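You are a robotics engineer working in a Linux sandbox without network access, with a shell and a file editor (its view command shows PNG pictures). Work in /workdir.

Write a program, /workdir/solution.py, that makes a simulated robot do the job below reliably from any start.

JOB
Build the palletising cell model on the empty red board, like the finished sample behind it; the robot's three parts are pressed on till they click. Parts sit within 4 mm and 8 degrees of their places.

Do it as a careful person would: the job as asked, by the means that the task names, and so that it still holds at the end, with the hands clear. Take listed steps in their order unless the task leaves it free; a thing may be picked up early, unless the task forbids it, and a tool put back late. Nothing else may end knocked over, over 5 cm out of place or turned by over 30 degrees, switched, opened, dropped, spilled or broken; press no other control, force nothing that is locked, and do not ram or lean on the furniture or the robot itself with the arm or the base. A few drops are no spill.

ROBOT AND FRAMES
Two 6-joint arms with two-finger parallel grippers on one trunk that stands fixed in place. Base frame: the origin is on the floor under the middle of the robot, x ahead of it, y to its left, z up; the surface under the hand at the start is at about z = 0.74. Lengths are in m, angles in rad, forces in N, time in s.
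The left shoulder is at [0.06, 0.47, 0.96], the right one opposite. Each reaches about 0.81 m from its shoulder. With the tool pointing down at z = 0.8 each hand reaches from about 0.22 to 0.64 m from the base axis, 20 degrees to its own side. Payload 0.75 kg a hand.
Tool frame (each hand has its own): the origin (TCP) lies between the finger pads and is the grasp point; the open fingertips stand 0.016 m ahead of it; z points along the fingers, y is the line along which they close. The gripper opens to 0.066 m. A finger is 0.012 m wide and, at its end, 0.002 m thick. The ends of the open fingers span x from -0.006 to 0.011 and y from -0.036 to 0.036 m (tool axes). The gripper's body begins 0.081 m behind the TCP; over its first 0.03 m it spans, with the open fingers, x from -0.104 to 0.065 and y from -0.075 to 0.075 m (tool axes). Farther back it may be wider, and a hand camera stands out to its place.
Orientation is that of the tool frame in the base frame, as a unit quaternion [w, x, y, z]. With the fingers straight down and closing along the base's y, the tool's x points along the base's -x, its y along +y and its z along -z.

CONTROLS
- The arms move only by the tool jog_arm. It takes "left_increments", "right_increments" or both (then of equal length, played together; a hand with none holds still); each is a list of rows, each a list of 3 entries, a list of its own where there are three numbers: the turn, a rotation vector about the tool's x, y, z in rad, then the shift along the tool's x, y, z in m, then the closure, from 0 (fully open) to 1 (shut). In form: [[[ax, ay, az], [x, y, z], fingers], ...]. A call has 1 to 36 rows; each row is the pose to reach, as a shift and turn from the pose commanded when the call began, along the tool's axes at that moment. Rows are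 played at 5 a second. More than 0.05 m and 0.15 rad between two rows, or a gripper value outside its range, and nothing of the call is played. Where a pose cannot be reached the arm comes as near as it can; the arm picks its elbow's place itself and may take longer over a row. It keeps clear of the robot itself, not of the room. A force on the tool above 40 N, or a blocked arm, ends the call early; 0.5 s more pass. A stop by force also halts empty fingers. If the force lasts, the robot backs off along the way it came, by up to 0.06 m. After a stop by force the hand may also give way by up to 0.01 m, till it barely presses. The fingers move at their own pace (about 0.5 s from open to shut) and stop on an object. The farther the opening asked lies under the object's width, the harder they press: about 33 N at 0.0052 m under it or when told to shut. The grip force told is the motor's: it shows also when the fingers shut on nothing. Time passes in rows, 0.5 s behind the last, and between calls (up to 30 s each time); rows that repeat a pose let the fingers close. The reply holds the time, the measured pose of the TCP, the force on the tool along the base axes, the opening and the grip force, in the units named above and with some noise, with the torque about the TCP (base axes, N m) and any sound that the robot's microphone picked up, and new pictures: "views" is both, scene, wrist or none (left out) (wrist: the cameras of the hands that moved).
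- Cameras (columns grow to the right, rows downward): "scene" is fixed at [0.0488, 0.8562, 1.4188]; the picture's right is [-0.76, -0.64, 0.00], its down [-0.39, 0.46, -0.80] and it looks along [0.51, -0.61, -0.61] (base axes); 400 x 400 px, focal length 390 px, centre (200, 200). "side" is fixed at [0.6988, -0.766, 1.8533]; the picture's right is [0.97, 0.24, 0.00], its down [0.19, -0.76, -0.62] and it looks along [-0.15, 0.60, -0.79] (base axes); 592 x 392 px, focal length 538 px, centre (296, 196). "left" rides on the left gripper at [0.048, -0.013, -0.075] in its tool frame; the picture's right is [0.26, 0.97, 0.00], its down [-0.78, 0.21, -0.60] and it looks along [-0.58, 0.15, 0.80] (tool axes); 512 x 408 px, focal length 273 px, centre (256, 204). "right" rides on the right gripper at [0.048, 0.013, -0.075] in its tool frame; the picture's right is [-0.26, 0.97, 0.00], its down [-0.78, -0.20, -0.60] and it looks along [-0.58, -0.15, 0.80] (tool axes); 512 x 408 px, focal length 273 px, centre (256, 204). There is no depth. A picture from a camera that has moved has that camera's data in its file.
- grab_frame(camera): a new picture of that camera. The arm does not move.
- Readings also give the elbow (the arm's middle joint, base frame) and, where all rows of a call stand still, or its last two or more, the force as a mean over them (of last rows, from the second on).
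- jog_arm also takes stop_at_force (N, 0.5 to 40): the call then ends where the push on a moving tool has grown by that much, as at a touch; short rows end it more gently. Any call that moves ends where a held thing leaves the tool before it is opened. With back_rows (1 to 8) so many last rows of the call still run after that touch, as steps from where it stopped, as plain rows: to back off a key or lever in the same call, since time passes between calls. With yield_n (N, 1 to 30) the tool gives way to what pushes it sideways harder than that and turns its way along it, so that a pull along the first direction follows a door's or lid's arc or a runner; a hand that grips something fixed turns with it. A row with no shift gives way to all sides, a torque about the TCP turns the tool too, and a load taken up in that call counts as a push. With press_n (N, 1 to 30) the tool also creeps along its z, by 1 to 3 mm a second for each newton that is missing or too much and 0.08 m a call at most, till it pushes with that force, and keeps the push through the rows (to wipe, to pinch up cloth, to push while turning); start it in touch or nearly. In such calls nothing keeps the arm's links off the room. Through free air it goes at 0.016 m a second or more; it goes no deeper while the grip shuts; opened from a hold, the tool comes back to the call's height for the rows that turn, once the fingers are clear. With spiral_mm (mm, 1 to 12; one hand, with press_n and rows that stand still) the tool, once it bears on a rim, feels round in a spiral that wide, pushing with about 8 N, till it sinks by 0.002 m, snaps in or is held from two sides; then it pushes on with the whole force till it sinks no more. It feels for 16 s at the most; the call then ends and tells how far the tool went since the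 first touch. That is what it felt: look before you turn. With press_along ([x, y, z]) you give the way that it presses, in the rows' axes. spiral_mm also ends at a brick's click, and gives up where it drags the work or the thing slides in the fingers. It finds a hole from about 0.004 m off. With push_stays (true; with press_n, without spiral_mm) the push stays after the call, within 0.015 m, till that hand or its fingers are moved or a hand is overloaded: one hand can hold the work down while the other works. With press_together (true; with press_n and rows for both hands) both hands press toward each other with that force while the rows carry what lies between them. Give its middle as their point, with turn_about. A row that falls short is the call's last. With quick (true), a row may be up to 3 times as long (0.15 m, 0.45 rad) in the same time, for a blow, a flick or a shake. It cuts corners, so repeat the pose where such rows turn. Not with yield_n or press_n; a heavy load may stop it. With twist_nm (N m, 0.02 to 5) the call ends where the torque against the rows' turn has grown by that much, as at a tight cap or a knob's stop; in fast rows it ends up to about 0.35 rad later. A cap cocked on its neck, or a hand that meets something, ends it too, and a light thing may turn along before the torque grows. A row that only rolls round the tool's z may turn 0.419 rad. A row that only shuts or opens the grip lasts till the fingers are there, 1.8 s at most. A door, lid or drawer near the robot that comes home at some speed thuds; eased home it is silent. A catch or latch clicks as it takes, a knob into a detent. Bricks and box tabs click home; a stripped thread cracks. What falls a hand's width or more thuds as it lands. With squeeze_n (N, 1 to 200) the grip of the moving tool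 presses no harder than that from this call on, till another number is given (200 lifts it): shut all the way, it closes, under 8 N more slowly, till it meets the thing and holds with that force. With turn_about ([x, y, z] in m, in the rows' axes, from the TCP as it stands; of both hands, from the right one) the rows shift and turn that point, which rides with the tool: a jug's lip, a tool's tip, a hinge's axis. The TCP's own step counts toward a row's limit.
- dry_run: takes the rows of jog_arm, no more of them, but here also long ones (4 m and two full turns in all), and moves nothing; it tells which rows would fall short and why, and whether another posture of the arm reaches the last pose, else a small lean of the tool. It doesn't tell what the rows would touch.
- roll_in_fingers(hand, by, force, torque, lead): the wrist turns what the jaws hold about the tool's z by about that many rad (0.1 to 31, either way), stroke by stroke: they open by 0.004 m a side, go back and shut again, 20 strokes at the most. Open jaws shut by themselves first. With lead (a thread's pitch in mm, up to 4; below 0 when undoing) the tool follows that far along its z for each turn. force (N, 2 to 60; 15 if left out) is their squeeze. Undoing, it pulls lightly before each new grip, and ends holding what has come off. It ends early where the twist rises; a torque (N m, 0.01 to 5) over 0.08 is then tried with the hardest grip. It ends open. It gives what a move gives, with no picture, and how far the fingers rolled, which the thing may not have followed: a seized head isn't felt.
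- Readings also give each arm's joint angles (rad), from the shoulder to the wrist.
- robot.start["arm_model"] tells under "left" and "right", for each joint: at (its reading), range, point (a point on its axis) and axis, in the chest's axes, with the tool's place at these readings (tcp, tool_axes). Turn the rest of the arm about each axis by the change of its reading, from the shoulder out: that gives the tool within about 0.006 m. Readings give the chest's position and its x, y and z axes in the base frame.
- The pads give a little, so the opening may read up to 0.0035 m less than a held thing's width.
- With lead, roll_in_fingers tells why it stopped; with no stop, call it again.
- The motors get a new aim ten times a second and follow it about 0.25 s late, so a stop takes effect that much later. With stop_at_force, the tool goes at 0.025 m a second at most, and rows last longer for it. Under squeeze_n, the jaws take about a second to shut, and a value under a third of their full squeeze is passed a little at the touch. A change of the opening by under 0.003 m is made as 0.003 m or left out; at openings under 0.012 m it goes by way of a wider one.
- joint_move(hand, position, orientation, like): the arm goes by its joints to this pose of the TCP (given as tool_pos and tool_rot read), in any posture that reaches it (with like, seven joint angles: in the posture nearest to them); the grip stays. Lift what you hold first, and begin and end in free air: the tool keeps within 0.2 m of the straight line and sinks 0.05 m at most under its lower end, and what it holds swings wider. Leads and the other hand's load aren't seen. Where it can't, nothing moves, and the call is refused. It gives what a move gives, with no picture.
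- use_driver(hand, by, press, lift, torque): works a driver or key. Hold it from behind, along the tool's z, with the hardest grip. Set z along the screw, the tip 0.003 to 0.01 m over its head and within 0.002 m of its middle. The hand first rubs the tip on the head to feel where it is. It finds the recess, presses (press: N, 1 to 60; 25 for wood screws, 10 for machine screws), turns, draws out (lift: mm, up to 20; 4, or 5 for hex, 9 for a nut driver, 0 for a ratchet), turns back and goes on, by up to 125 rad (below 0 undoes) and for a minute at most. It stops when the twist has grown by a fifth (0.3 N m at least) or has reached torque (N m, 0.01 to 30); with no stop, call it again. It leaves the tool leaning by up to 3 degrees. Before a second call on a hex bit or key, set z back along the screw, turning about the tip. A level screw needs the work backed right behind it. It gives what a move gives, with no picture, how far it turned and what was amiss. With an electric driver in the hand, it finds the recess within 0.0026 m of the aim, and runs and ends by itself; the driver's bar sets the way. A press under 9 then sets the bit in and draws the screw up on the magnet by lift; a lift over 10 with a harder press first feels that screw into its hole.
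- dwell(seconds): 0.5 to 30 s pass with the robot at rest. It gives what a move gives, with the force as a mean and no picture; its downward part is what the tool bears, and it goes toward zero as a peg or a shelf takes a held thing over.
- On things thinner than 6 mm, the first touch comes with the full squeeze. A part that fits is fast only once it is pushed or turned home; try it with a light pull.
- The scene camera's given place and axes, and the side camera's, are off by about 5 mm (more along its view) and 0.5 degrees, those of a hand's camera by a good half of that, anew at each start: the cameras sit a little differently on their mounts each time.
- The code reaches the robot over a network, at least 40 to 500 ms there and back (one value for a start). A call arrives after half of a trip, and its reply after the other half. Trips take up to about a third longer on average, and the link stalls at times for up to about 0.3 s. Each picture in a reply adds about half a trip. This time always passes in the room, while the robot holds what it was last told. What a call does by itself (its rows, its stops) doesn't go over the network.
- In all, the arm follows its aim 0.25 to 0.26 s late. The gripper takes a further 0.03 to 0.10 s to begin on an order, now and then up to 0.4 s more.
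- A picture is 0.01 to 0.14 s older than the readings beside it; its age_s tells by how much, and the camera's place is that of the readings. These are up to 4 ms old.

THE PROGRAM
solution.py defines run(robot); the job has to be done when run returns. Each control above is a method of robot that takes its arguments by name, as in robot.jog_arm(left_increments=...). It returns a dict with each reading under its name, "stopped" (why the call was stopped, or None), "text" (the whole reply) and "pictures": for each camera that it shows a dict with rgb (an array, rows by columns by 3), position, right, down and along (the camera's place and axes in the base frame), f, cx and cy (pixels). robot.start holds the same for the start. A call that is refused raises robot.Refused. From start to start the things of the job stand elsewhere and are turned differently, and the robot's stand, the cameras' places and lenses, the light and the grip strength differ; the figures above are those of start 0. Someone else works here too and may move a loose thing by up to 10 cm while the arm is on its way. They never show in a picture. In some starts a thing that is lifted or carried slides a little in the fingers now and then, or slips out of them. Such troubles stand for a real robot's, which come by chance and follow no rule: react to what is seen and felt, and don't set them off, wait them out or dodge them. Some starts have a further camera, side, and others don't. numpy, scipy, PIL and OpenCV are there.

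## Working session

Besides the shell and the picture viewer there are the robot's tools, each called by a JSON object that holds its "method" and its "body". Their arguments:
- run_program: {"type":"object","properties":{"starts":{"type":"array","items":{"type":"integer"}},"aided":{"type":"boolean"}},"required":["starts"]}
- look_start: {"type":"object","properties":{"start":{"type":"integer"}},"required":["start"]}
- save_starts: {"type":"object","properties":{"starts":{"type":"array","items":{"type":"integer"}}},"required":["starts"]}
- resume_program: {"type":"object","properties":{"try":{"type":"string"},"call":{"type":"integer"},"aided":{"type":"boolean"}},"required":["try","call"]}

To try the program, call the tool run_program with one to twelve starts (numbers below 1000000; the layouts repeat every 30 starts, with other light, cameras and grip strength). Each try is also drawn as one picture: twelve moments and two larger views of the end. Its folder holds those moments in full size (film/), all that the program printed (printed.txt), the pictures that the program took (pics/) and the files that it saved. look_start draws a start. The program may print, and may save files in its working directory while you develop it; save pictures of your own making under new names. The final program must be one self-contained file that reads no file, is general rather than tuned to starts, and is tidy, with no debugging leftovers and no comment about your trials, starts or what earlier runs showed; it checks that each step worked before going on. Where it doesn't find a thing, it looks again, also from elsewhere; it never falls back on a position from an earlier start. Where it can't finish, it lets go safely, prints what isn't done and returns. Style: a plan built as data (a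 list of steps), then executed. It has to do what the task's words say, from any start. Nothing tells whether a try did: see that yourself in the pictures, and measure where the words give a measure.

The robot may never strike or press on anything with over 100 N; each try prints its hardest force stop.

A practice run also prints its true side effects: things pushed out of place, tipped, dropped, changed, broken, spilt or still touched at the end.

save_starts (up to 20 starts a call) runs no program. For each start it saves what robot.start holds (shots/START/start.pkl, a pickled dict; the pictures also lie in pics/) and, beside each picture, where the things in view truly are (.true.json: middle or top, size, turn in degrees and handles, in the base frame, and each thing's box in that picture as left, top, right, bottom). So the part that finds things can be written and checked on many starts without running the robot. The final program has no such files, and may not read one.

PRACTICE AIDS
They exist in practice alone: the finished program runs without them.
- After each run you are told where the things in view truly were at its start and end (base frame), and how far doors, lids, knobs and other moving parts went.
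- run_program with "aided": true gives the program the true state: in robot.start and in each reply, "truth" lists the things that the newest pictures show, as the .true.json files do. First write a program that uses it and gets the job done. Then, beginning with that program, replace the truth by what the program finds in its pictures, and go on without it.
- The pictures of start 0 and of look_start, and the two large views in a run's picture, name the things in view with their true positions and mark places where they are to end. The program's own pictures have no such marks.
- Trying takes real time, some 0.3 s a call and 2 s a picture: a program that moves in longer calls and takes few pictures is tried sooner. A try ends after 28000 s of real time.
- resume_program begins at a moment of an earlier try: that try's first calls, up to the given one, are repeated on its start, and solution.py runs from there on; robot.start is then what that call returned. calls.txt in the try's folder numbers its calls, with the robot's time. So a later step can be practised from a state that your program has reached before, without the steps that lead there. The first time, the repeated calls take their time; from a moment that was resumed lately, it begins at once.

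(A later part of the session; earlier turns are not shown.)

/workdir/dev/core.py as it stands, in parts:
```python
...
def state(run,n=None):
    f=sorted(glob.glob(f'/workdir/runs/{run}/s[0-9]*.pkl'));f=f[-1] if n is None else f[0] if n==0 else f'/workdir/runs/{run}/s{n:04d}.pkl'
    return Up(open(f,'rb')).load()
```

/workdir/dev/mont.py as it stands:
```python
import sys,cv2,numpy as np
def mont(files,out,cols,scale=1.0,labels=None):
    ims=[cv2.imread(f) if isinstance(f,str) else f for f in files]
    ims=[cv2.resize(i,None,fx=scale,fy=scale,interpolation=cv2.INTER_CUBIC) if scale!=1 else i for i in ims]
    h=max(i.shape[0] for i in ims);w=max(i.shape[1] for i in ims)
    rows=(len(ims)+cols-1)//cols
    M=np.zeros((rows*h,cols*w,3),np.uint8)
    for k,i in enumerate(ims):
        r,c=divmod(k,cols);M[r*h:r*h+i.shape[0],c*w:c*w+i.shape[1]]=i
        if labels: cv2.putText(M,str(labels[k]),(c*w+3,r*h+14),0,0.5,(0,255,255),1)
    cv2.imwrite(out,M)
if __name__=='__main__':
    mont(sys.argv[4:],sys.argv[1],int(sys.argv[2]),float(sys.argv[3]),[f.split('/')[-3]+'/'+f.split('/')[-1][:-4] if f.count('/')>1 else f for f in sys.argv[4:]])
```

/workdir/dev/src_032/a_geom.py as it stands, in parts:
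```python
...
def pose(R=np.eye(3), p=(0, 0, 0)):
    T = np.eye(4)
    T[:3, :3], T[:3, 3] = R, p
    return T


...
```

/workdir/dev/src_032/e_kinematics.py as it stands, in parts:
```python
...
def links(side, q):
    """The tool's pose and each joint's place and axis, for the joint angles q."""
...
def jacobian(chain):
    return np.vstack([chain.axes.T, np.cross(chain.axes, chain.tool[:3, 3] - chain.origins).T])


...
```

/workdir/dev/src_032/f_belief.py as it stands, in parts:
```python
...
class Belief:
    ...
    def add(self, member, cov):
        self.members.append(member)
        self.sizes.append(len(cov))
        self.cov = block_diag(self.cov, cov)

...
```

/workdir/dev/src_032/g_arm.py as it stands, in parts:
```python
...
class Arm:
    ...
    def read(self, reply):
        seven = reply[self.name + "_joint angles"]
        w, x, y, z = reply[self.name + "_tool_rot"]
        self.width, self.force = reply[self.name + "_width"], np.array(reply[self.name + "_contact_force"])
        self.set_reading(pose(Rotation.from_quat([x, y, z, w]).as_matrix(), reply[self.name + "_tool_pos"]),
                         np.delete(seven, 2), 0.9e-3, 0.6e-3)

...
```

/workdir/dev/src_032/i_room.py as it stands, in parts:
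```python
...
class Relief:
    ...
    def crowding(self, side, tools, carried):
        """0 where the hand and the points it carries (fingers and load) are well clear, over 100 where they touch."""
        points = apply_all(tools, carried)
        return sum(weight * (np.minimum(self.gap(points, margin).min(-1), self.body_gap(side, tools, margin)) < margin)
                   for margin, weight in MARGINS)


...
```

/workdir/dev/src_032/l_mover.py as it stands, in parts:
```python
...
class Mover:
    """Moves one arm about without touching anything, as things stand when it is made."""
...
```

View /workdir/runs/032_start150/film.png

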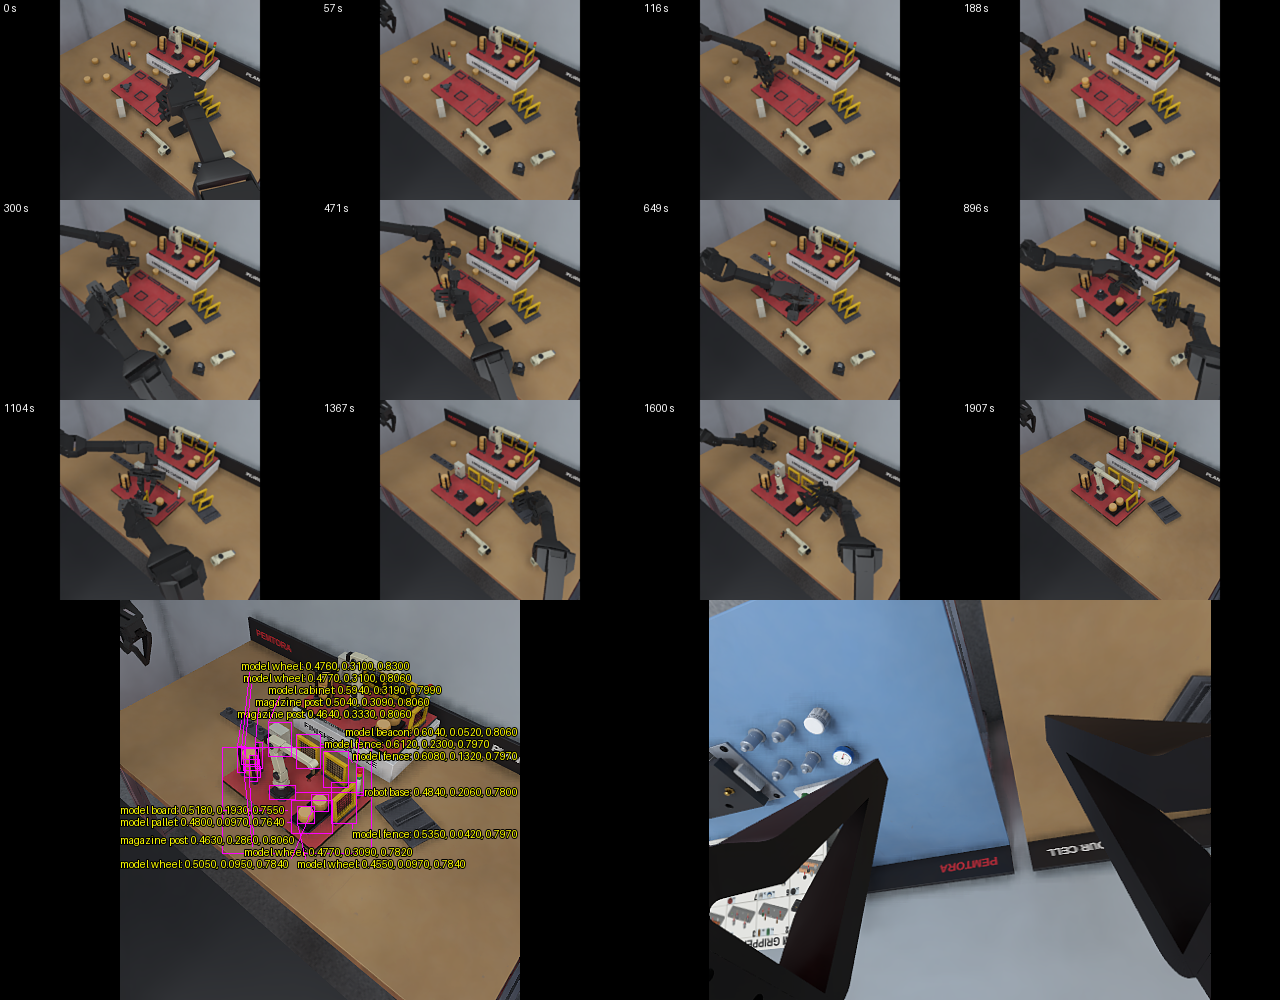

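```bash
cd /workdir && export OMP_NUM_THREADS=1 OPENBLAS_NUM_THREADS=1 && cat > /tmp/c1.py <<'E'
exec(open('/workdir/dev/core.py').read())
for n in (712,713,714):
    b=state('032_start150',n);w=b.world;a=w.arms[0]
    J=jacobian(links(a.side,a.q))
    print(n,a.q,a.pose[:3,3],a.force,'sv',np.linalg.svd(J*np.r_[[.1]*3,[1]*3][:,None])[1]*100, Mover(w,a).crowding(a.pose[None]))
E
python /tmp/c1.py; for r in 173 151; do grep -n -B12 -A5 "no free way" runs/032_start$r/log.txt | grep -v " v[0-9]* [lr] " | cut -c1-200|head -24; done;  grep -n -B12 -A8 "arm's reach" runs/032_start159/log.txt | grep -v " v[0-9]* [lr] " | cut -c1-200|head -24
```

```text
712 [-0.22  1.07  0.96  1.44  0.1  -1.27] [0.76 0.62 0.83] [ 2.8  0.6 -5.8] sv [90.47 77.37 14.2  12.41  7.03  0.39] [0]
713 [-0.18  1.05  0.97  1.45  0.24 -0.94] [0.77 0.57 0.84] [ 2.9  0.3 -5.7] sv [89.65 76.82 14.19 13.23  6.78  0.97] [0]
714 [-0.13  1.    1.03  1.5   0.28 -0.77] [0.77 0.52 0.85] [-3.1  0.9 -0.6] sv [88.64 76.2  14.19 13.93  6.82  1.15] [0]
111-[126 261s c37 w268]  take width 8.4 pad off [ 0.7  0.8 -0.2] tilt 0
112-[128 266s c37 w272]  MISS l [ 0.1 -0.1  3.3] of [-0.  0. 30.] F [ 1.7 -0.2  0.2] lag [ 0.4 -1.9 -3.2  0.3  0.7  5.5]
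115-[129 266s c38 w276] > put post@[604.4 403.6 853. ]
116-[133 277s c39 w283]  way v34 cabinet edge [-4.5] col [-3.5]
122:[135 281s c50 w302] ! put Trouble('there is no free way for the arm')
123-[135 281s c50 w302] > recover
124-[136 295s c50 w310]  MISS l [-2.9 -1.8 -0.8] of [ -0.   0. 105.] F [-1.8 -0.4 -1. ] lag [-0.8 -2.4 -2.9 -2.4  1.3  6. ]
125-[136 295s c50 w310] > put post@[441.5 154.9 932.3]
119-[133 270s c39 w259] > put post@[578.8 407.  848.6]
122-[139 285s c40 w268]  MISS l [-0.  -1.6  6.2] of [   0.6    0.4 -104.5] F [-9.2  9.2 -1.8] lag [ 0.9 -0.9 -1.5 -0.3 -2.5  0.4]
124-[142 290s c40 w273]  > move_joints
128:[149 300s c50 w299] ! put Trouble('there is no free way for the arm')
129-[149 300s c50 w299] > recover
130-[150 312s c50 w305] > put post@[402.2 100.5 929.6]
131-[150 312s c50 w305]  > move_joints
495-[566 1332s c118 w1023]  take width 8.3 pad off [-1.8  0.7  0.7] tilt 40
499-[569 1337s c120 w1031] > hand_over fence@[ 620.9 -130.7  838.5] pass at [360.  80. 900.] to left pad[ 0.  0. 75.] z[-0.5  0.  -0.9] w9 c0.0
502:[573 1348s c121 w1039] ! hand_over Trouble("that is out of the arm's reach")
503-[573 1348s c121 w1039] > recover
504-[574 1351s c121 w1042] > hand_over fence@[401.4  89.3 872.3] pass at [360.  80. 900.] to left pad[ 0.  0. 75.] z[-0.5  0.  -0.9] w9 c0.0
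```

```bash
cd /workdir && cat src/a_geom.py src/b_vision.py | head -430
```

```text
import contextlib
import copy
import functools
import itertools
import math
from collections import Counter, namedtuple

import cv2
import numpy as np
from scipy.linalg import block_diag
from scipy.spatial import ConvexHull
from scipy.spatial.transform import Rotation

MM = 0.001
DEG = math.pi / 180
X, Y, Z = np.eye(3)


class Trouble(Exception):
    """A move or a check did not work out; the step is taken up again from a new look."""


class Stuck(Exception):
    """There is no way to go on."""


# ---------------------------------------------------------------- poses

def rot(vector):
    return cv2.Rodrigues(np.asarray(vector, float))[0]


def rot_y(a):
    c, s = math.cos(a), math.sin(a)
    return np.array([[c, 0, s], [0, 1, 0], [-s, 0, c]])


def rot_z(a):
    c, s = math.cos(a), math.sin(a)
    return np.array([[c, -s, 0], [s, c, 0], [0, 0, 1]])


def rotvec(R):
    return Rotation.from_matrix(R).as_rotvec()


def pose(R=np.eye(3), p=(0, 0, 0)):
    T = np.eye(4)
    T[:3, :3], T[:3, 3] = R, p
    return T


def inv(T):
    return pose(T[:3, :3].T, -T[:3, :3].T @ T[:3, 3])


def apply(T, points):
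    return points @ T[:3, :3].T + T[:3, 3]


def shifted(T, offset):
    return pose(T[:3, :3], T[:3, 3] + offset)


def nudged(T, twist):
    """T turned about its own origin by twist[:3] and shifted by twist[3:], in base axes."""
    return pose(rot(twist[:3]) @ T[:3, :3], T[:3, 3] + twist[3:])


def turned_about(T, point, turn):
    return pose(rot(turn), point) @ shifted(T, -point)


def twist_between(A, B):
    return np.r_[rotvec(B[:3, :3] @ A[:3, :3].T), B[:3, 3] - A[:3, 3]]


def blend(A, B, t):
    return nudged(A, t * twist_between(A, B))


def unit(v):
    return v / (np.linalg.norm(v, axis=-1, keepdims=True) + 1e-12)


def norm(v):
    return float(np.linalg.norm(v))


def skew(v):
    return np.array([[0, -v[2], v[1]], [v[2], 0, -v[0]], [-v[1], v[0], 0]])


def turn_onto(a, b):
    """The smallest rotation that takes the direction a to b."""
    axis = np.cross(a, b)
    if norm(axis) < 1e-9:
        return np.eye(3) if a @ b > 0 else rot(math.pi * unit(np.cross(a, [0.6, 0.48, 0.64])))
    return rot(unit(axis) * math.atan2(norm(axis), a @ b))


def wrap(a):
    return (a + math.pi) % (2 * math.pi) - math.pi


# ---------------------------------------------------------------- shapes

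# Brightness, redness and yellowness of each paint, counted from the table's: lit, shaded, and how much it varies.
PAINTS = {
    "unknown": ((0, 0, 0), (0, 0, 0), 0), "finger": ((0, 0, 0), (0, 0, 0), 0),
    "table": ((0.05, 0, 0), (-0.7, 0, -0.03), 1), "red": ((-0.08, 0.65, -0.33), (-0.8, 0.58, -0.33), 2),
    "slate": ((-0.25, -0.21, -0.36), (-0.85, -0.19, -0.35), 1.2), "black": ((-0.7, -0.2, -0.34), (-1.6, -0.13, -0.29), 1.4),
    "cream": ((0.5, -0.16, -0.17), (-0.3, -0.11, -0.15), 1), "grey": ((0.48, -0.19, -0.24), (-0.35, -0.14, -0.19), 1),
    "cheese": ((0.34, -0.01, 0.06), (-0.35, 0.12, 0.3), 1.2), "yellow": ((0.1, -0.01, 0.72), (-0.85, 0.03, 0.85), 2.5),
    "white": ((0.55, -0.18, -0.3), (-0.2, -0.16, -0.27), 1), "green": ((0, -0.75, 0.35), (-0.5, -0.7, 0.3), 3),
    "amber": ((0.1, 0.17, 0.7), (-0.4, 0.25, 0.8), 2), "steel": ((0.4, -0.2, -0.33), (-0.5, -0.19, -0.33), 1.2),
}
PAINT = {name: i for i, name in enumerate(PAINTS)}


def ring(r, n=24):
    a = np.arange(n) * 2 * math.pi / n
    return r * np.c_[np.cos(a), np.sin(a)]


def oblong(x, y, key=0.0):
    """A rectangle's corners, anticlockwise; key cuts the corner at +x, -y."""
    x, y = x / 2, y / 2
    cut = [(x - key, -y), (x, key - y)] if key else [(x, -y)]
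    return np.array([(x, y), (-x, y), (-x, -y)] + cut)


def grown(outline, by):
    along = unit(np.roll(outline, -1, 0) - outline)
    out = np.c_[along[:, 1], -along[:, 0]]
    before = np.roll(out, 1, 0)
    return outline + by * (out + before) / (1 + (out * before).sum(1, keepdims=True))


def loft(*levels):
    return np.vstack([np.c_[outline, np.full(len(outline), z)] for outline, z in levels])


def prism(outline, z0, z1):
    return loft((outline, z0), (outline, z1))


def across(outline, half):
    """A prism along y whose outline is given in x and z."""
    return prism(np.asarray(outline, float), -half, half)[:, [0, 2, 1]]


def box(x0, x1, y0, y1, z0, z1):
    return np.array(list(itertools.product((x0, x1), (y0, y1), (z0, z1))), float)


def walls(inner, thick, z0, z1, lead, drop):
    """The wall round a hole, as convex pieces; its mouth at z1 has a lead-in."""
    outer = grown(inner, thick)
    levels = [(inner, z0), (outer, z0), (outer, z1), (grown(inner, lead), z1),
              (inner, z1 - math.copysign(drop, z1 - z0))]
    return [loft(*[(o[[i - 1, i]], z) for o, z in levels]) for i in range(len(inner))]


def painted(paint, pieces, at=(0, 0)):
    return [(paint, p + [at[0], at[1], 0]) for p in pieces]


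class Shape:
    """A union of convex pieces, each given as a paint and corners in mm."""

    def __init__(self, pieces):
        self.paint = np.array([PAINT[paint] for paint, _ in pieces])
        self.pieces = [corners * MM for _, corners in pieces]
        self.corners = np.vstack(self.pieces)
        stops = np.cumsum([len(corners) for corners in self.pieces])
        self.slices = [slice(stop - len(corners), stop) for stop, corners in zip(stops, self.pieces)]
        planes, edges, first = [], [], 0
        for k, corners in enumerate(self.pieces):
            hull = ConvexHull(corners)
            faces = hull.equations
            alike = np.abs(faces[:, None] - faces[None]).max(2) < 1e-6
            planes.append(faces[np.unique(alike.argmax(1))])
            for f, others in enumerate(hull.neighbors):
                for corner, g in enumerate(others):
                    if g > f and not alike[f, g]:
                        ends = np.delete(hull.simplices[f], corner) + first
                        edges.append([*ends, k, *faces[f, :3], *faces[g, :3]])
            first += len(corners)
        self.planes = planes
        edges = np.array(edges)
        self.ends, self.edge_piece = edges[:, :2].astype(int), edges[:, 2].astype(int)
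        self.sides = edges[:, 3:].reshape(-1, 2, 3)
        self.sharp = (self.sides[:, 0] * self.sides[:, 1]).sum(1) < math.cos(35 * DEG)
        self.low = np.array([c.min(0) for c in self.pieces])
        self.high = np.array([c.max(0) for c in self.pieces])
        self.middle = (self.corners.min(0) + self.corners.max(0)) / 2
        self.radius = np.linalg.norm(self.corners - self.middle, axis=1).max()

    def skin(self, spacing):
        """Points all over the surface, about that far apart."""
        points = []
        for corners in self.pieces:
            for a, b, c in corners[ConvexHull(corners).simplices]:
                n = math.ceil(2 * max(norm(b - a), norm(c - a), norm(c - b)) / spacing)
                i, j = np.tril_indices(n + 1)
                points.append(a + np.outer(i - j, b - a) / n + np.outer(j, c - a) / n)
        points = np.vstack(points)
        cells = np.round(points / spacing).astype(int)
        outer_first = np.argsort(-np.linalg.norm(points - self.middle, axis=1))
        return points[outer_first[np.unique(cells[outer_first], axis=0, return_index=True)[1]]]

    def cast(self, origin, rays):
        """Where rays from origin first meet the shape: depth, paint and surface normal."""
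        depth, paint, normal = np.full(len(rays), np.inf), np.zeros(len(rays), int), np.zeros_like(rays)
        to = (self.low + self.high) / 2 - origin
        reach = (to ** 2).sum(1) - ((self.high - self.low) ** 2).sum(1) / 4
        towards = unit(rays) @ to.T
        near = (reach < 0) | (towards > np.sqrt(np.maximum(reach, 0)))
        for k in np.flatnonzero(near.any(0)):
            i, planes = np.flatnonzero(near[:, k]), self.planes[k]
            rate = rays[i] @ planes[:, :3].T + 1e-15
            t = -(planes[:, :3] @ origin + planes[:, 3]) / rate
            entering = np.where(rate < 0, t, -np.inf)
            enter = entering.max(1)
            hit = (enter > 0) & (enter < np.where(rate > 0, t, np.inf).min(1)) & (enter < depth[i])
            i = i[hit]
            depth[i], paint[i], normal[i] = enter[hit], self.paint[k], planes[entering[hit].argmax(1), :3]
        return depth, paint, normal

    def distance(self, points, limit):
        """A lower bound of each point's distance from the shape (negative inside), up to limit."""
        out = np.full(len(points), limit)
        close = np.flatnonzero(((points - self.middle) ** 2).sum(1) < (self.radius + limit) ** 2)
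        points = points[close]
        for planes, low, high in zip(self.planes, self.low, self.high):
            apart = np.maximum(low - points, points - high).max(1)
            near = apart < limit
            if near.any():
                i = close[near]
                d = (points[near] @ planes[:, :3].T + planes[:, 3]).max(1)
                out[i] = np.minimum(out[i], np.maximum(d, apart[near]))
        return out


# ---------------------------------------------------------------- seeing edges

TABLE_Z = 0.74
TO_TONES = np.array([[1 / 3, 1, 0], [1 / 3, -1, 1], [1 / 3, 0, -1]], np.float32)
TELLING = 1 / np.array([0.25, 0.07, 0.09], np.float32)
PAINT_TONES = np.array([np.add(lit, shaded) / 2 for lit, shaded, _ in PAINTS.values()]) * TELLING
PAINT_TONES[PAINT["table"], 0] = 0
Outline = namedtuple("Outline", "points normals contrast weight due where")
Match = namedtuple("Match", "prior pose share count info pull")


class Picture:
    """One picture, with the camera's pose as it is believed to be."""

    def __init__(self, data):
        self.rgb = np.asarray(data["rgb"], np.uint8)
        axes = np.array([data["right"], data["down"], data["along"]], float).T
        self.camera = pose(Rotation.from_matrix(axes).as_matrix(), data["position"])
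        self.f = data["f"]
        self.centre = np.array([data["cx"], data["cy"]]) - 0.5
        self.size = np.array(self.rgb.shape[1::-1])

    def project(self, points):
        p = apply(inv(self.camera), points)
        return p[..., :2] / np.maximum(p[..., 2:], 1e-3) * self.f + self.centre, p[..., 2]

    def rays(self, pixels):
        return np.c_[(pixels - self.centre) / self.f, np.ones(len(pixels))] @ self.camera[:3, :3].T

    def on_level(self, pixels, z):
        rays = self.rays(pixels)
        return self.camera[:3, 3] + rays * ((z - self.camera[2, 3]) / np.minimum(rays[:, 2:], -1e-3))

    def inside(self, pixels, margin=3):
        return ((pixels >= margin) & (pixels <= self.size - 1 - margin)).all(-1)

    def sample(self, pixels, image):
        pixels = pixels.astype(np.float32)
        return cv2.remap(image, pixels[..., 0], pixels[..., 1], cv2.INTER_LINEAR, borderMode=cv2.BORDER_REPLICATE)

    def cast(self, pixels, scene):
        """What a scene of (shape, pose) shows at these pixels: depth, paint, normal, index."""
        rays, eye = self.rays(pixels), self.camera[:3, 3]
        paint = np.where(-rays[:, 2] * 0.7 > eye[2] - TABLE_Z, PAINT["table"], PAINT["unknown"])
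        depth, normal, index = np.full(len(rays), 9.0), np.tile(Z, (len(rays), 1)), np.full(len(rays), -1)
        for k, (shape, T) in enumerate(scene):
            d, p, n = shape.cast(apply(inv(T), eye), rays @ T[:3, :3])
            hit = d < depth
            depth[hit], paint[hit], normal[hit], index[hit] = d[hit], p[hit], n[hit] @ T[:3, :3].T, k
        return depth, paint, normal, index


def outline(picture, shape, T, others, step=3.0):
    """Points on the shape's edges that show in the picture, and the change of colour due there."""
    eye = apply(inv(T), picture.camera[:3, 3])
    a, b = shape.corners[shape.ends[:, 0]], shape.corners[shape.ends[:, 1]]
    facing = (shape.sides * (eye - a)[:, None]).sum(2) > 0
    (pa, za), (pb, zb) = picture.project(apply(T, a)), picture.project(apply(T, b))
    length = np.minimum(np.linalg.norm(pb - pa, axis=1), 900)
    used = ((facing[:, 0] != facing[:, 1]) | (shape.sharp & facing[:, 0])) & (np.maximum(za, zb) > 0.02)
    counts = np.where(used & (length > 0.7), np.maximum(1, np.round(length / step)), 0).astype(int)
    edge = np.repeat(np.arange(len(a)), counts)
    t = (np.arange(len(edge)) - np.repeat(np.cumsum(counts) - counts, counts) + 0.5) / counts[edge]
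    points = a[edge] + t[:, None] * (b - a)[edge]
    pixels, depth = picture.project(apply(T, points))
    along = unit(picture.project(apply(T, points + 1e-3 * (b - a)[edge]))[0] - pixels)
    keep = np.flatnonzero(picture.inside(pixels) & (depth > 0.02))
    normals = np.c_[along[:, 1], -along[:, 0]]
    scene = [(shape, T)] + list(others)

    def both_sides(offset):
        sides = pixels[keep] + offset * np.array([-1, 1])[:, None, None] * normals[keep]
        return [v.reshape(2, len(keep), *v.shape[1:]) for v in picture.cast(sides.reshape(-1, 2), scene)]

    d, paint, n, index = both_sides(0.03)
    gap = np.abs(d - depth[keep])
    apart = (paint[0] != paint[1]) | ((n[0] * n[1]).sum(1) < math.cos(35 * DEG)) | (gap.max(0) > 6 * MM)
    real = apart & (gap.min(0) < 1.5 * MM) & (d.min(0) > depth[keep] - 1.5 * MM) & (index == 0).any(0)
    keep, paint = keep[real], paint[:, real]
    _, wide, _, index = both_sides(1.5)
    known = (wide != PAINT["unknown"]).all(0) & (wide != PAINT["finger"]).all(0)
    contrast = (PAINT_TONES[wide[1]] - PAINT_TONES[wide[0]]) * known[:, None]
    contrast[(wide == PAINT["steel"]).any(0), 0] = 0
    due = np.where(known, np.minimum(0.4 + 0.08 * np.linalg.norm(contrast, axis=1), 0.75), 0.55)
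    weight = np.where(paint[0] == paint[1], 0.35, 1.0) * np.where((wide == paint).all(0), 1.0, 0.3)
    weight *= np.minimum(1, length[edge[keep]] / counts[edge[keep]] / step)
    if PAINT["finger"] not in shape.paint:
        weight[(wide == PAINT["finger"]).any(0)] = 0
    ok = weight > 0
    keep = keep[ok]
    return Outline(points[keep], normals[keep], contrast[ok], weight[ok], due[ok], (edge[keep], t[keep]))


HUE_FIRST = np.eye(3) - 0.55 / 3


def edge_peaks(picture, pixels, normals, contrast, reach, most=4):
    """The best steps of colour across each outline point: their offsets and merits (0 to 1)."""
    t = np.arange(-reach - 1.5, reach + 1.51, 0.5)
    line = pixels[:, None] + t[None, :, None] * normals[:, None]
    side = np.c_[-normals[:, 1], normals[:, 0]][:, None]
    squared = np.square(picture.rgb, dtype=np.float32)
    profile = sum(picture.sample(line + s * side, squared) for s in (-1, 0, 1)) / 3
    step = (profile[:, 4:] + profile[:, 3:-1] - profile[:, 1:-3] - profile[:, :-4]) / 2
    level = np.sqrt(profile[:, 2:-2])
    light, change = np.linalg.norm(step @ HUE_FIRST, axis=2), step / (2 * level + 1)
    size = np.linalg.norm(change @ HUE_FIRST, axis=2)
    in_any_light = unit(contrast[:, None] + np.outer([-2, 0, 2], X))
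    agree = (unit(change / (level + 12) @ TO_TONES * TELLING) @ in_any_light.swapaxes(1, 2)).max(2)
    gate = np.where(np.linalg.norm(contrast, axis=1, keepdims=True) > 2.2, np.clip(1.6 * agree, 0.03, 1), 0.75)
    merit = gate * size ** 2 / (size ** 2 + (3 + 0.06 * level.mean(2)) ** 2)
    left, mid, right = light[:, :-2], light[:, 1:-1], light[:, 2:]
    size = size[:, 1:-1] * ((mid > left) & (mid >= right))
    merit = merit[:, 1:-1] * (size > 2.5) * np.sqrt(size / (size.max(1, keepdims=True) + 1e-6))
    offset = t[3:-3] + 0.25 * np.clip((right - left) / np.maximum(2 * mid - left - right, 1e-6), -1, 1)
    best = np.argsort(-merit, axis=1)[:, :most]
    return np.take_along_axis(offset, best, 1), np.take_along_axis(merit, best, 1)


def edge_slopes(picture, T, points, normals):
    """How far each point moves along its normal (pixels) for a twist of T."""
    world = apply(T, points)
    p = apply(inv(picture.camera), world)
    pull = np.c_[normals, -(normals * p[:, :2]).sum(1) / p[:, 2]] * (picture.f / p[:, 2:]) @ picture.camera[:3, :3].T
    return np.c_[np.cross(world - T[:3, 3], pull), pull]


def soft_choice(offsets, merits, at, sigma):
    """The offset each point is drawn to and how surely, with steps farther than sigma fading."""
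    miss = offsets - at[:, None]
    w = merits * np.exp(-0.5 * (miss / sigma) ** 2)
    total = w.sum(1)
    return (w * miss).sum(1) / (total + 1e-9), total / (total + 0.15)


def fit(picture, shape, T, cov, others, reach=12):
    """The pose at which the shape's edges lie on the picture's, given a prior pose and covariance."""
    prior, stiffness = T, np.linalg.inv(cov)
    stages = [r for r in (24, 12, 6) if r <= reach] + [3, 2]
    for r in stages:
        line = outline(picture, shape, T, others, 3.0 if r <= 3 else 5.0)
        if len(line.points) < 8:
            return Match(prior, T, 0.0, 0.0, np.zeros((6, 6)), np.zeros(6))
        origin = picture.project(apply(T, line.points))[0]
        offsets, merits = edge_peaks(picture, origin, line.normals, line.contrast, r + 1)
        trust = line.weight / max(1.0, math.sqrt(line.weight.sum() / 12))
        for sigma in np.geomspace(r / 2, r / 4, 6):
            at = ((picture.project(apply(T, line.points))[0] - origin) * line.normals).sum(1)
            miss, sure = soft_choice(offsets, merits, at, sigma)
            J = edge_slopes(picture, T, line.points, line.normals)
            w = trust * sure / (0.6 * sigma) ** 2
            info = J.T @ (w[:, None] * J)
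            T = nudged(T, np.linalg.solve(info + stiffness, J.T @ (w * miss) - stiffness @ twist_between(prior, T)))
    leeway = np.hypot(0.8, 0.15 * MM * picture.f / picture.project(apply(T, line.points))[1])
    found = (merits * np.exp(-0.5 * ((offsets - at[:, None]) / leeway[:, None]) ** 2)).max(1)
    share = np.average(np.minimum(found / line.due, 1), weights=line.weight * line.due)
    temper = np.linalg.inv(np.eye(6) + info @ model_doubt(picture, T, apply(T, line.points)))
    pull = (info + stiffness) @ twist_between(prior, T)
    return Match(prior, T, float(share), float(line.weight.sum()), temper @ info, temper @ pull)


def merit(match):
    """By how many the edge points that bear a match out outnumber those that do not."""
    return match.count * (2 * match.share - 1)


def model_doubt(picture, T, points):
    """The error that no number of edge points averages out, as the model and the blur are not exact."""
    centre = points.mean(0)
    sight = centre - picture.camera[:3, 3]
    size = max(norm(np.cross(points, unit(sight)).std(0)), 0.003)
    slip = 0.1 * MM + 0.15 * norm(sight) / picture.f
    return spread(slip / size, slip * np.array([0.7, 0.7, 0.7 * norm(sight) / size]), turn_onto(Z, unit(sight)), centre - T[:3, 3])


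def spread(turn, shift, axes=np.eye(3), pivot=(0, 0, 0)):
    """The covariance of a twist, from spreads about and along axes at a pivot (seen from the origin)."""
    A = np.block([[axes, np.zeros((3, 3))], [skew(pivot) @ axes, axes]])
    return A @ np.diag(np.r_[np.ones(3) * turn, np.ones(3) * shift] ** 2) @ A.T
```

```bash
cd /workdir && cat src/c_search.py src/d_models.py; cat src/[a-y]_*.py | awk '{ if (length($0)>120) n++; if (length($0)>130) m++ } END {print n, m}'; python -c "import pyflakes" ; python -c "import black"; python -c "import pycodestyle"
```

```text
# ---------------------------------------------------------------- seeing colours

def tones(rgb):
    """Brightness, redness and yellowness, on scales that shade and colour cast only shift."""
    return np.log(np.asarray(rgb, np.float32) + 12) @ TO_TONES


KIN = (("cream", "grey"), ("grey", "cream"), ("grey", "white"), ("white", "grey"), ("black", "slate"), ("black", "steel"),
       ("slate", "steel"), ("slate", "black"))
TABLE_TONE = np.array([4.82, 0.19, 0.3], np.float32)
TONE_SPREAD = np.array([0.09, 0.03, 0.04], np.float32)


def table_tones(seen):
    """The tone that the bare table has, or would have, at each pixel."""
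    small = cv2.resize(seen, (64, 51), interpolation=cv2.INTER_AREA)
    field = np.broadcast_to(TABLE_TONE, small.shape)
    for blur, allowed in ((30, (0.25, 0.06, 0.07)), (7, (0.18, 0.03, 0.035)), (4, (0.09, 0.025, 0.03))):
        weight = np.exp(-0.5 * (((small - field) / np.float32(allowed)) ** 2).sum(2, keepdims=True))
        total = cv2.GaussianBlur(weight, (0, 0), blur)[..., None] + 0.02
        field = field + cv2.GaussianBlur(weight * (small - field), (0, 0), blur) / total
    return cv2.resize(field, seen.shape[1::-1])


@functools.lru_cache(maxsize=8)
def likeness(picture):
    """For each paint, how well each pixel's colour goes with it (0 to 255), between its lit and shaded tone."""
    seen = tones(cv2.GaussianBlur(np.float32(picture.rgb), (0, 0), 0.7))
    seen -= table_tones(seen)
    apart = np.full((len(PAINTS), *seen.shape[:2]), 1e4, np.float32)
    for paint, (lit, shaded, wider) in list(PAINTS.items())[2:]:
        scale = 1 / (TONE_SPREAD * np.float32([1, wider, wider ** 1.5]))
        off, span = (seen - np.float32(lit)) * scale, np.float32(np.subtract(shaded, lit)) * scale
        along = off @ span / (span @ span)
        apart[PAINT[paint]] = np.einsum("ijk,ijk->ij", off, off) - (span @ span) * (along ** 2 - (along - np.clip(along, 0, 1)) ** 2)
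    apart = np.sqrt(np.maximum(apart, 0) + 1)
    like = np.exp(apart.min(0) - apart)
    for paint, kin in KIN:
        like[PAINT[paint]] = np.maximum(like[PAINT[paint]], 0.85 * np.exp(apart.min(0) - apart[PAINT[kin]]))
    return np.uint8(255 * like + 0.5)


def sketch(picture, scene, canvas, corner=(0, 0)):
    """Paints a scene of (shape, pose) on the canvas, far pieces first."""
    pieces = []
    for shape, T in scene:
        pixels, depth = picture.project(apply(T, shape.corners))
        pixels = np.clip((pixels - corner) * 8, -40000, 40000).astype(np.int32)
        for paint, part in zip(shape.paint, shape.slices):
            if depth[part].max() > 0.02:
                pieces.append((depth[part].max(), paint, pixels[part]))
    for _, paint, pixels in sorted(pieces, key=lambda piece: -piece[0]):
        cv2.fillConvexPoly(canvas, cv2.convexHull(pixels), int(paint), cv2.LINE_8, 3)
    return canvas


class Backdrop:
    """What a picture should show of the known scene, and how well its colours bear that out."""

    def __init__(self, picture, scene, shrink=1):
        self.picture, self.scene, self.like = picture, scene, likeness(picture)
        if shrink > 1:
            self.picture = picture = copy.copy(picture)
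            picture.f, picture.size = picture.f / shrink, picture.size // shrink
            picture.centre = (picture.centre + 0.5) / shrink - 0.5
            self.like = np.array([cv2.resize(layer, picture.size, interpolation=cv2.INTER_AREA) for layer in self.like])
        self.like = self.like / np.float32(255)
        self.paints = sketch(picture, scene, np.full(picture.size[::-1], PAINT["table"], np.uint8))
        self.usual = np.take_along_axis(self.like, self.paints[None], 0)[0]
        self.covered = cv2.dilate(np.uint8(self.paints == PAINT["finger"]), np.ones((3, 3), np.uint8)) > 0

    def blobs(self, paint):
        """Patches of that paint that the scene does not account for: their pixels, largest first."""
        near = np.ones((5, 5), np.uint8)
        strange = (self.like[paint] > 0.7) & (self.usual < 0.4) & ~cv2.dilate(np.uint8(self.covered), near).astype(bool)
        for shown in np.unique(self.paints):
            strange &= ~((cv2.dilate(np.uint8(self.paints == shown), near) > 0) & (self.like[shown] > 0.6))
        strange = cv2.morphologyEx(np.uint8(strange), cv2.MORPH_OPEN, np.ones((3, 3), np.uint8))
        count, labels = cv2.connectedComponents(cv2.dilate(strange, near))
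        rows, columns = np.nonzero(strange)
        patches = [np.c_[columns, rows][labels[rows, columns] == k] for k in range(1, count)]
        return sorted([patch for patch in patches if len(patch) > 25], key=len, reverse=True)

    def slide(self, shape, guesses, reach):
        """Each guessed pose, slid to where its colours match best, as (score, share of it that matches, pose)."""
        picture, eye, margin = self.picture, self.picture.camera[:3, 3], reach + 100
        far = norm(apply(guesses[0], shape.middle) - eye)
        nearer = [(s, T) for s, T in self.scene if norm(apply(T, s.middle) - eye) < far and 0.02 < s.high.max(0)[2]
                  and s.radius < 0.1]
        shown = (sketch(picture, nearer, np.zeros_like(self.paints)) == 0) & ~self.covered
        paints = np.unique(shape.paint)
        gain = [np.pad((self.like[k] - self.usual) * shown, margin) for k in paints]
        stray, found = np.maximum(np.max(gain, 0), 0), []
        for T in guesses:
            pixels = picture.project(apply(T, shape.corners))[0]
            low = np.maximum(pixels.min(0) - 5, -99).astype(int)
            high = np.minimum(pixels.max(0) + 6, picture.size + 99).astype(int)
            if (high - low).min() < 4:
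                continue
            drawn = sketch(picture, [(shape, T)], np.zeros((high - low)[::-1], np.uint8), low)
            rim = (cv2.dilate(drawn, np.ones((7, 7), np.uint8)) > 0) & (drawn == 0)
            window = tuple(slice(low[i] + margin - reach, high[i] + margin + reach) for i in (1, 0))
            layers = [(g, drawn == k) for g, k in zip(gain, paints)] + [(stray, -1.0 * rim)]
            score = sum(cv2.matchTemplate(g[window], t.astype(np.float32), cv2.TM_CCORR) for g, t in layers if t.any())
            _, best, _, at = cv2.minMaxLoc(np.float32(score))
            middle = apply(T, shape.middle)
            pixel, depth = picture.project(middle[None])
            pixel = pixel + at - reach
            there = picture.on_level(pixel, middle[2])[0] if eye[2] > middle[2] + 0.05 else eye + picture.rays(pixel)[0] * depth
            found.append((best, best / max(1, (drawn > 0).sum()), shifted(T, there - middle)))
        return sorted(found, key=lambda f: -f[0])


# ---------------------------------------------------------------- what the things look like (mm)

def at(x=0.0, y=0.0, z=0.0, yaw=0.0):
    return pose(rot_z(yaw * DEG), np.array([x, y, z]) * MM)


def moved(pieces, T):
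    return [(paint, apply(T, corners * MM) / MM) for paint, corners in pieces]


def chamfered(outline, z0, z1, below, above):
    return loft((grown(outline, -below), z0), (outline, z0 + below), (outline, z1 - above), (grown(outline, -above), z1))


def door_mark(outline, x, z):
    return across(outline + [x, z], 0.04) - [0, 15.98, 0]


WHEEL = painted("cheese", [loft(*[(ring(r, 32), z) for r, z in (
    (17.5, 0), (19, 3.1), (20.45, 7.2), (20.75, 12.3), (20.45, 17.4), (19, 21.5), (17.5, 24.6))])])
POST = painted("black", [chamfered(ring(4.95, 16), 0, 100, 0.9, 0)])
BEACON = painted("white", [chamfered(ring(6.05, 16), 0, 70, 0.9, 0)]) + [
    (paint, prism(ring(7.5, 16), z, z + 10)) for paint, z in (("green", 70), ("amber", 80), ("red", 90))]
PALLET = painted("black", [chamfered(oblong(56, 96), 0, 3, 0.8, 0), prism(oblong(56, 96), 11.2, 16)] + [
    box(-28, 28, y0, y1, 3, 11.2) for y0, y1 in ((-48, -32), (-8, 8), (32, 48))])
FENCE = painted("yellow", [chamfered(oblong(78, 8.9), 0, 15.9, 1.1, 0), prism(oblong(78, 8.9), 72.1, 82),
                           box(-39, -32.2, -4.45, 4.45, 15.9, 72.1), box(32.2, 39, -4.45, 4.45, 15.9, 72.1)])
CABINET = (painted("grey", [chamfered(oblong(50, 32), 0, 86, 1.3, 0.7)])
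           + painted("red", [door_mark(ring(5.7, 16), 11.1, 71.85)])
           + painted("black", [door_mark(oblong(2.95, 15.5), -17.1, 54.2)]
                     + [door_mark(oblong(26, 2), 3.65, 41.4 - 4.19 * i) for i in range(6)]))
BASE = (painted("black", [chamfered(oblong(46, 46, 9), 0, 13.6, 0.6, 0.7),
                          loft((ring(20.9), 13.6), (ring(18.95), 35.1), (ring(18.1), 35.9))])
        + painted("steel", [chamfered(oblong(15.9, 15.9, 4), 35.9, 47, 0, 1)]))
UPPER_ARM = (
    painted("cream", walls(oblong(16.9, 16.9, 4.2), 7, 12.2, 0, 1, 2.9) + [
        prism(ring(19.05), 12.2, 24.1), loft((oblong(29.4, 25.4), 24.1), (oblong(25.4, 25.4), 50)),
        loft((oblong(23.7, 19.4), 50), (oblong(23, 19.4) - [9.8, 0], 101.8))])
    + painted("black", [across(ring(10.9, 20) + [0, 40], 17.1)])
    + painted("steel", [chamfered(oblong(15.9, 12, 4), 101.8, 113, 0, 1)], (-9.8, 0)))
FOREARM = (
    painted("cream", walls(oblong(16.9, 13.2, 4.2), 5, 12.7, 0, 0.9, 2.9) + [
        across([(-13.5, 12.7), (13.4, 12.7), (28.9, 47.7), (-13.5, 43.8)], 11.1),
        across([(20, 31.5), (120, 36.7), (120, 48.8), (30, 47.8)], 7.6),
        across(ring(9, 16) + [120, 42], 9.1), prism(ring(5.5, 12) + [120, 0], 34, 42)])
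    + painted("black", [across(ring(9, 20) + [0, 30.1], 14.4), box(-27.6, -10, -8.9, 8.9, 20.5, 39.8),
                        box(115.1, 124.9, -18, 18, 11.2, 15.2)])
    + painted("steel", [prism(ring(4.8, 12), 15.2, 34)], (120, 0))
    + [piece for y in (-12.6, 12.6) for piece in
       painted("red", [loft((ring(5.2, 12), 0), (ring(2, 12), 4.5))], (120, y))
       + painted("amber", [prism(ring(1.8, 8), 4.5, 11.2)], (120, y))])

DECK = 16.0
MAGAZINE, PALLET_SEAT, BASE_SEAT, CABINET_SEAT, BEACON_SEAT = (-115, -45), (98, -35), (-12, -35), (-128, 72), (138, 90)
POST_SEATS = [np.add(MAGAZINE, 27.2 * rot_z(a * DEG)[:2, 0]) for a in (90, 210, 330)]
FENCE_SEATS = [(-40, 92, 0), (58, 92, 0), (154, 22, 90)]
FENCE_SLOT = painted("slate", walls(oblong(78.9, 9.8), 2.9, 0, 10.1, 1.3, 2.7))
BOARD = (
    painted("black", [prism(oblong(338.8, 218.6), 0, DECK - 0.2)])
    + painted("red", [prism(oblong(338.8, 218.6), DECK - 0.2, DECK)])
    + moved(painted("slate", [prism(ring(17.9), 0, 14.3)], MAGAZINE)
            + painted("slate", walls(ring(6.5, 12), 3, 0, 14, 0.9, 1.5), BEACON_SEAT)
            + painted("slate", walls(oblong(46.9, 46.9, 9.3), 2.9, 0, 10.1, 1.3, 2.2), BASE_SEAT)
            + painted("slate", walls(oblong(56.8, 96.8), 3, 0, 5, 1.4, 2.1), PALLET_SEAT)
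            + painted("slate", walls(oblong(51, 33), 2.85, 0, 10.2, 1.2, 2), CABINET_SEAT)
            + [p for seat in POST_SEATS for p in painted("slate", walls(ring(5.5, 12), 3, 0, 14.1, 0.9, 1.5), seat)]
            + [p for x, y, yaw in FENCE_SEATS for p in moved(FENCE_SLOT, at(x, y, 0, yaw))], at(z=DECK)))

RACK_DECK = 8.0
FENCE_RACK_SLOTS = [at(0, y, RACK_DECK) for y in (-50, 0, 50)]
FENCE_RACK = painted("slate", [prism(oblong(99.5, 149.5), 0, RACK_DECK)]) + [
    p for slot in FENCE_RACK_SLOTS for p in moved(FENCE_SLOT, slot)]
ROD_RACK_SLOTS = [at(x, 0, RACK_DECK) for x in (-72, -24, 24, 72)]
ROD_RACK = painted("slate", [prism(oblong(189, 43), 0, RACK_DECK)]) + [
    p for slot in ROD_RACK_SLOTS for p in moved(painted("slate", walls(ring(6.9, 12), 2.3, 0, 14, 1, 1.7)), slot)]
PLINTH_HEIGHT = 70.0
PLINTH = painted("white", [prism(oblong(360, 240), -PLINTH_HEIGHT, 0)])


def finger_pieces(opening):
    blade = np.array([(x, y, 15.55) for x in (8.76, -1.18) for y in (-0.1, 1.56)]
                     + [(-27.3, 7, -58.5), (-27.3, 24, -58.5), (20.9, 5.2, -43.5), (20.9, 26.5, -43.5)])
    root = np.vstack([across(ring(11.5, 12) + [17.4, -51.8], 9) + [0, 16, 0], box(-27, 18, 9, 26, -70, -69)])
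    return [("finger", (piece + [0, opening / MM / 2, 0]) * [1, side, 1]) for side in (1, -1) for piece in (blade, root)]


HAND_BODY = painted("finger", [box(-28, 28, -76, 76, -122, -69), box(-105, -28, -24, 24, -135, -78),
                               box(28, 66, -30, 30, -125, -82), box(-40, 40, -40, 40, -215, -122)])
57 11Traceback (most recent call last):
  File "<string>", line 1, in <module>
    import pyflakes
ModuleNotFoundError: No module named 'pyflakes'
Traceback (most recent call last):
  File "<string>", line 1, in <module>
    import black
ModuleNotFoundError: No module named 'black'
Traceback (most recent call last):
  File "<string>", line 1, in <module>
    import pycodestyle
ModuleNotFoundError: No module named 'pycodestyle'
```

```bash
cd /workdir && cat > dev/lint.py <<'E'
import ast,glob,re,collections
files=sorted(glob.glob('/workdir/src/[a-y]_*.py'));S=''.join(open(f).read() for f in files)
for f in files:
    for i,l in enumerate(open(f),1):
        if len(l.rstrip('\n'))>120:print(f.split('/')[-1][0],i,l.rstrip())
t=ast.parse(S);loads=collections.Counter();stores=set()
for n in ast.walk(t):
    if isinstance(n,ast.Name):
        if isinstance(n.ctx,ast.Load):loads[n.id]+=1
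        else:stores.add(n.id)
    elif isinstance(n,ast.Attribute):
        if isinstance(n.ctx,ast.Load):loads[n.attr]+=1
        else:stores.add(n.attr)
    elif isinstance(n,(ast.FunctionDef,ast.ClassDef)):stores.add(n.name)
    elif isinstance(n,ast.alias):stores.add(n.asname or n.name)
print('unused',sorted(s for s in stores if not loads[s]))
for fn in ast.walk(t):
    if isinstance(fn,ast.FunctionDef):
        L={n.id for n in ast.walk(fn) if isinstance(n,ast.Name) and isinstance(n.ctx,ast.Load)}
        V={n.id for n in ast.walk(fn) if isinstance(n,ast.Name) and isinstance(n.ctx,ast.Store)}|{a.arg for a in fn.args.args}
        if V-L-{'_','self'}:print(fn.name,V-L-{'_','self'})
E
python dev/lint.py
```

```text
a 112     "slate": ((-0.25, -0.21, -0.36), (-0.85, -0.19, -0.35), 1.2), "black": ((-0.7, -0.2, -0.34), (-1.6, -0.13, -0.29), 1.4),
b 175     return spread(slip / size, slip * np.array([0.7, 0.7, 0.7 * norm(sight) / size]), turn_onto(Z, unit(sight)), centre - T[:3, 3])
c 10 KIN = (("cream", "grey"), ("grey", "cream"), ("grey", "white"), ("white", "grey"), ("black", "slate"), ("black", "steel"),
c 37         apart[PAINT[paint]] = np.einsum("ijk,ijk->ij", off, off) - (span @ span) * (along ** 2 - (along - np.clip(along, 0, 1)) ** 2)
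c 111             there = picture.on_level(pixel, middle[2])[0] if eye[2] > middle[2] + 0.05 else eye + picture.rays(pixel)[0] * depth
d 14     return loft((grown(outline, -below), z0), (outline, z0 + below), (outline, z1 - above), (grown(outline, -above), z1))
d 86     return [("finger", (piece + [0, opening / MM / 2, 0]) * [1, side, 1]) for side in (1, -1) for piece in (blade, root)]
e 39     for place, mass, joints in ((elbow, 0.6, 2), (wrist, 0.6, 3), (hand, 0.8, 6), (hand - 0.05 * chain.tool[:3, 0], 0.25, 6)):
e 52     lean = np.arctan2(np.hypot(w[..., 0], w[..., 1]), w[..., 2]) - np.arctan2(FORE_LINK * np.sin(bend), UPPER_LINK + FORE_LINK * c)
e 58         side * np.arctan2(flip * sideways[..., 2], flip * first[..., 2]), flip * np.arccos(np.clip(last[..., 2], -1, 1)),
e 70     return np.nan_to_num(np.minimum(np.minimum(q - JOINT_LOW, JOINT_HIGH - q).min(-1), q[..., 2] - ELBOW_OFFSET - 0.12), nan=-1)
e 104         score += np.tanh(2 * (shot.sample(pixels + 2 * normals, grey) - shot.sample(pixels - 2 * normals, grey))).mean(1)
e 114             steps = edge_peaks(shot, pixels, normals, np.tile(-PAINT_TONES[PAINT["black"]], (len(pixels), 1)), int(r) + 2)
g 98         """Takes in the reply to a move; tells whether the move ran to its end. If a free one did not, that is trouble."""
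g 113         """Plays commanded joint angles as rows, with more rows where they lie far apart; tells whether all were played."""
h 51         """How wide the part is within the sweep of fingers that open for that width (inf: the hand itself is in the way)."""
h 72                     tool = shifted(tool, z * (floor[1] * MM - ((apply(tool, FINGERTIP) - centre) @ inward).max()) / (inward @ z))
h 102          + [pinch((35.6, 0, z), X, 6.8, 2.5, (Y, -1)) for z in (41, 59)] + [pinch((0, 0, 77), Z, 9.9, 3, (Y, -1))], [Y], steady=0),
h 103     Kind("cabinet", CABINET, "grey", 1, [pinch((x, 0, z), Y, 32, abs(x) / 60) for x in (0, -14, 14) for z in (72, 45, 16)]
h 116         pinch((x, 0, z), (-0.03, 0, 1), width, x / 100) for x, z, width in ((48, 40.2, 15.4), (70, 40.8, 14.4), (95, 41.5, 13.3))],
h 126     + [Step(f"post {i + 1}", "post", at(*seat, DECK), 0.014, ("magazine wheel 3",), aside=(*(seat - MAGAZINE) * 0.3 * MM, 0))
i 23 UNSEEN = Shape(painted("unknown", [box(0, 1150, -950, 950, 0, 115), box(660, 1150, -450, 450, 0, 270)])), pose(p=TABLE_Z * Z)
i 75                 layer = cv2.dilate(layer, cv2.getStructuringElement(cv2.MORPH_RECT if n % 2 else cv2.MORPH_CROSS, (3, 3)))
i 106         turned, away = (tools[..., :3, :3] * T[:3, :3]).sum((-1, -2)), np.linalg.norm(tools[..., :3, 3] - T[:3, 3], axis=-1)
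j 3 # ---------------------------------------------------------------- routes: which hand takes a part, how, and by way of what
j 52         """Holds with the hand turned off the part's line, about the vertical; the fingers turn the part as they shut."""
j 107         options = [((self.rate(holds, T)[0] + costs).min(), T) for T in (self.spots(self.kind.steady) if onward else ())]
j 134             if (np.isfinite(their_back_cost + posture_costs(giver.arm, back, True)[0]) and np.abs(back_q - q[i]).max() < 1
j 185         best = cheapest([best, *self.by_table(varied(holds, 16), self.stations, lenient), self.by_air(holds, self.onward, lenient)])
k 51             slides += [(turns, down * shifts) for turns in (0, 2, -2, 4, -4)[:5 if far else 1] for shifts in (0, 2, 4, 6, 8)
k 56             poses = poses[:7] + [U for U in poses[7:] if self.kind.shape.distance(apply(inv(U), pads), 0.01).min() < 0.004]
k 141         return np.vstack([finger_points(arm.width)] + [apply(thing.local, thing.kind.load) for thing in self.riders(arm)])
k 167         return max(matches, key=lambda m: m.share - 0.005 * (lambda t: t @ np.linalg.solve(cov, t))(twist_between(T, m.pose)))
k 191             if slid.share > max(match.share + 0.05, LEAST_SHARE + 0.07) and merit(slid) > merit(match) + 12 + 0.1 * match.count:
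k 220                 rim = cv2.dilate(cv2.fillPoly(np.zeros_like(backdrop.paints), [cv2.convexHull(patch)], 1), np.ones((11, 11)))
k 236             for yaw in range(0, (1 if kind.round else 360 // len(kind.spins)) if upright and shape is kind.shape else 360, 10):
k 267                 and not any((other.distance(apply(inv(U), points), 0.01) < -0.004).mean() > 0.3 for other, U in self.scene()))
l 12     sights = [rot_z(bearing * DEG) @ rot_y((90 + dip) * DEG) for bearing in range(0, 360, 20) for dip in range(20, 90, 15)]
l 13     return np.array([[pose(R @ rot_z(roll * DEG) @ rot(-17 * DEG * X), -distance * R[:, 2]) for roll in range(0, 360, 30)]
l 37         return self.relief.crowding(self.arm.side, tools, self.carried) + sum(w * (apart < m + 0.005) for m, w in MARGINS)
l 40         return np.array([self.arm.calibration.tool(q) for a, b in zip(stops, stops[1:]) for q in [a, *joint_line(a, b, 0.05)]])
l 50                 options.append((self.relief.crowding(self.arm.side, shifted(calibration.tool(q), -0.005 * Z), self.carried), height, q))
l 73             stops = best[3] if len(best[3]) and attempt % 3 else start + np.outer(np.sort(random.random(2)) ** [2, 0.5], goal - start)
l 112         scene = self.world.scene(but) + [(shape, self.other.pose) for shape in (BODY, fingers(round(self.other.width / MM)))]
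l 131         view_costs = (8 * np.abs(np.linalg.norm(offsets, axis=1) - distance) + 4 * self.hidden(points, centre + offsets, but)
m 67                 arm = self.go_to_see(world.arms, (place + 0.01 * Z)[None], True, earlier=eyes, distance=0.3, dip=65 * DEG)
m 95         """Brings the thing up to date from the picture and tells whether it showed; trouble if it lies quite otherwise."""
n 103         if hold_costs(arm, (thing.pose @ hold.tool)[None], np.array([hold.width]), world.relief([thing]), True)[0] == np.inf:
n 194                 thing.parent, place.tool(thing, 0.002)[None], np.array([thing.parent.span]), self.world.relief(), True)[0] == np.inf:
n 211         variances, ways = np.linalg.eigh(self.world.belief.doubt((slopes_at(thing, foot) - slopes_at(place.support, foot))[3:5]))
n 217         seen, foot = self.watch([arm], thing, place), thing.kind.load[apply(thing.pose, thing.kind.load)[:, 2] < place.goal(0.04)[2, 3]]
n 220             if seen and (not place.support or (views or not place.depth) and norm(doubt) < (0.45 if place.depth else 0.9) * MM):
n 222             if not self.scout.go_to_see([other], some(apply(thing.pose, foot if len(foot) else thing.kind.load)), but=[thing],
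o 37                     harms.append((self.access(step, [other for other in left if other is not step]) - alone[step.name], step))
o 46         free = [thing for thing in self.world.things if thing.kind.name == step.kind and thing not in self.placed.values()]
o 65                 if route.hold and (lenient or all(self.access(skipped, [step]) < self.access(skipped) + 3 for skipped in ready[:i])):
o 72         support, origin = (self.placed[below.name], self.seat(below)) if below else (self.world.board, self.world.board.pose)
unused ['_', 'joint_room', 'nearest_joints', 'run']
has_room {'thing'}
```

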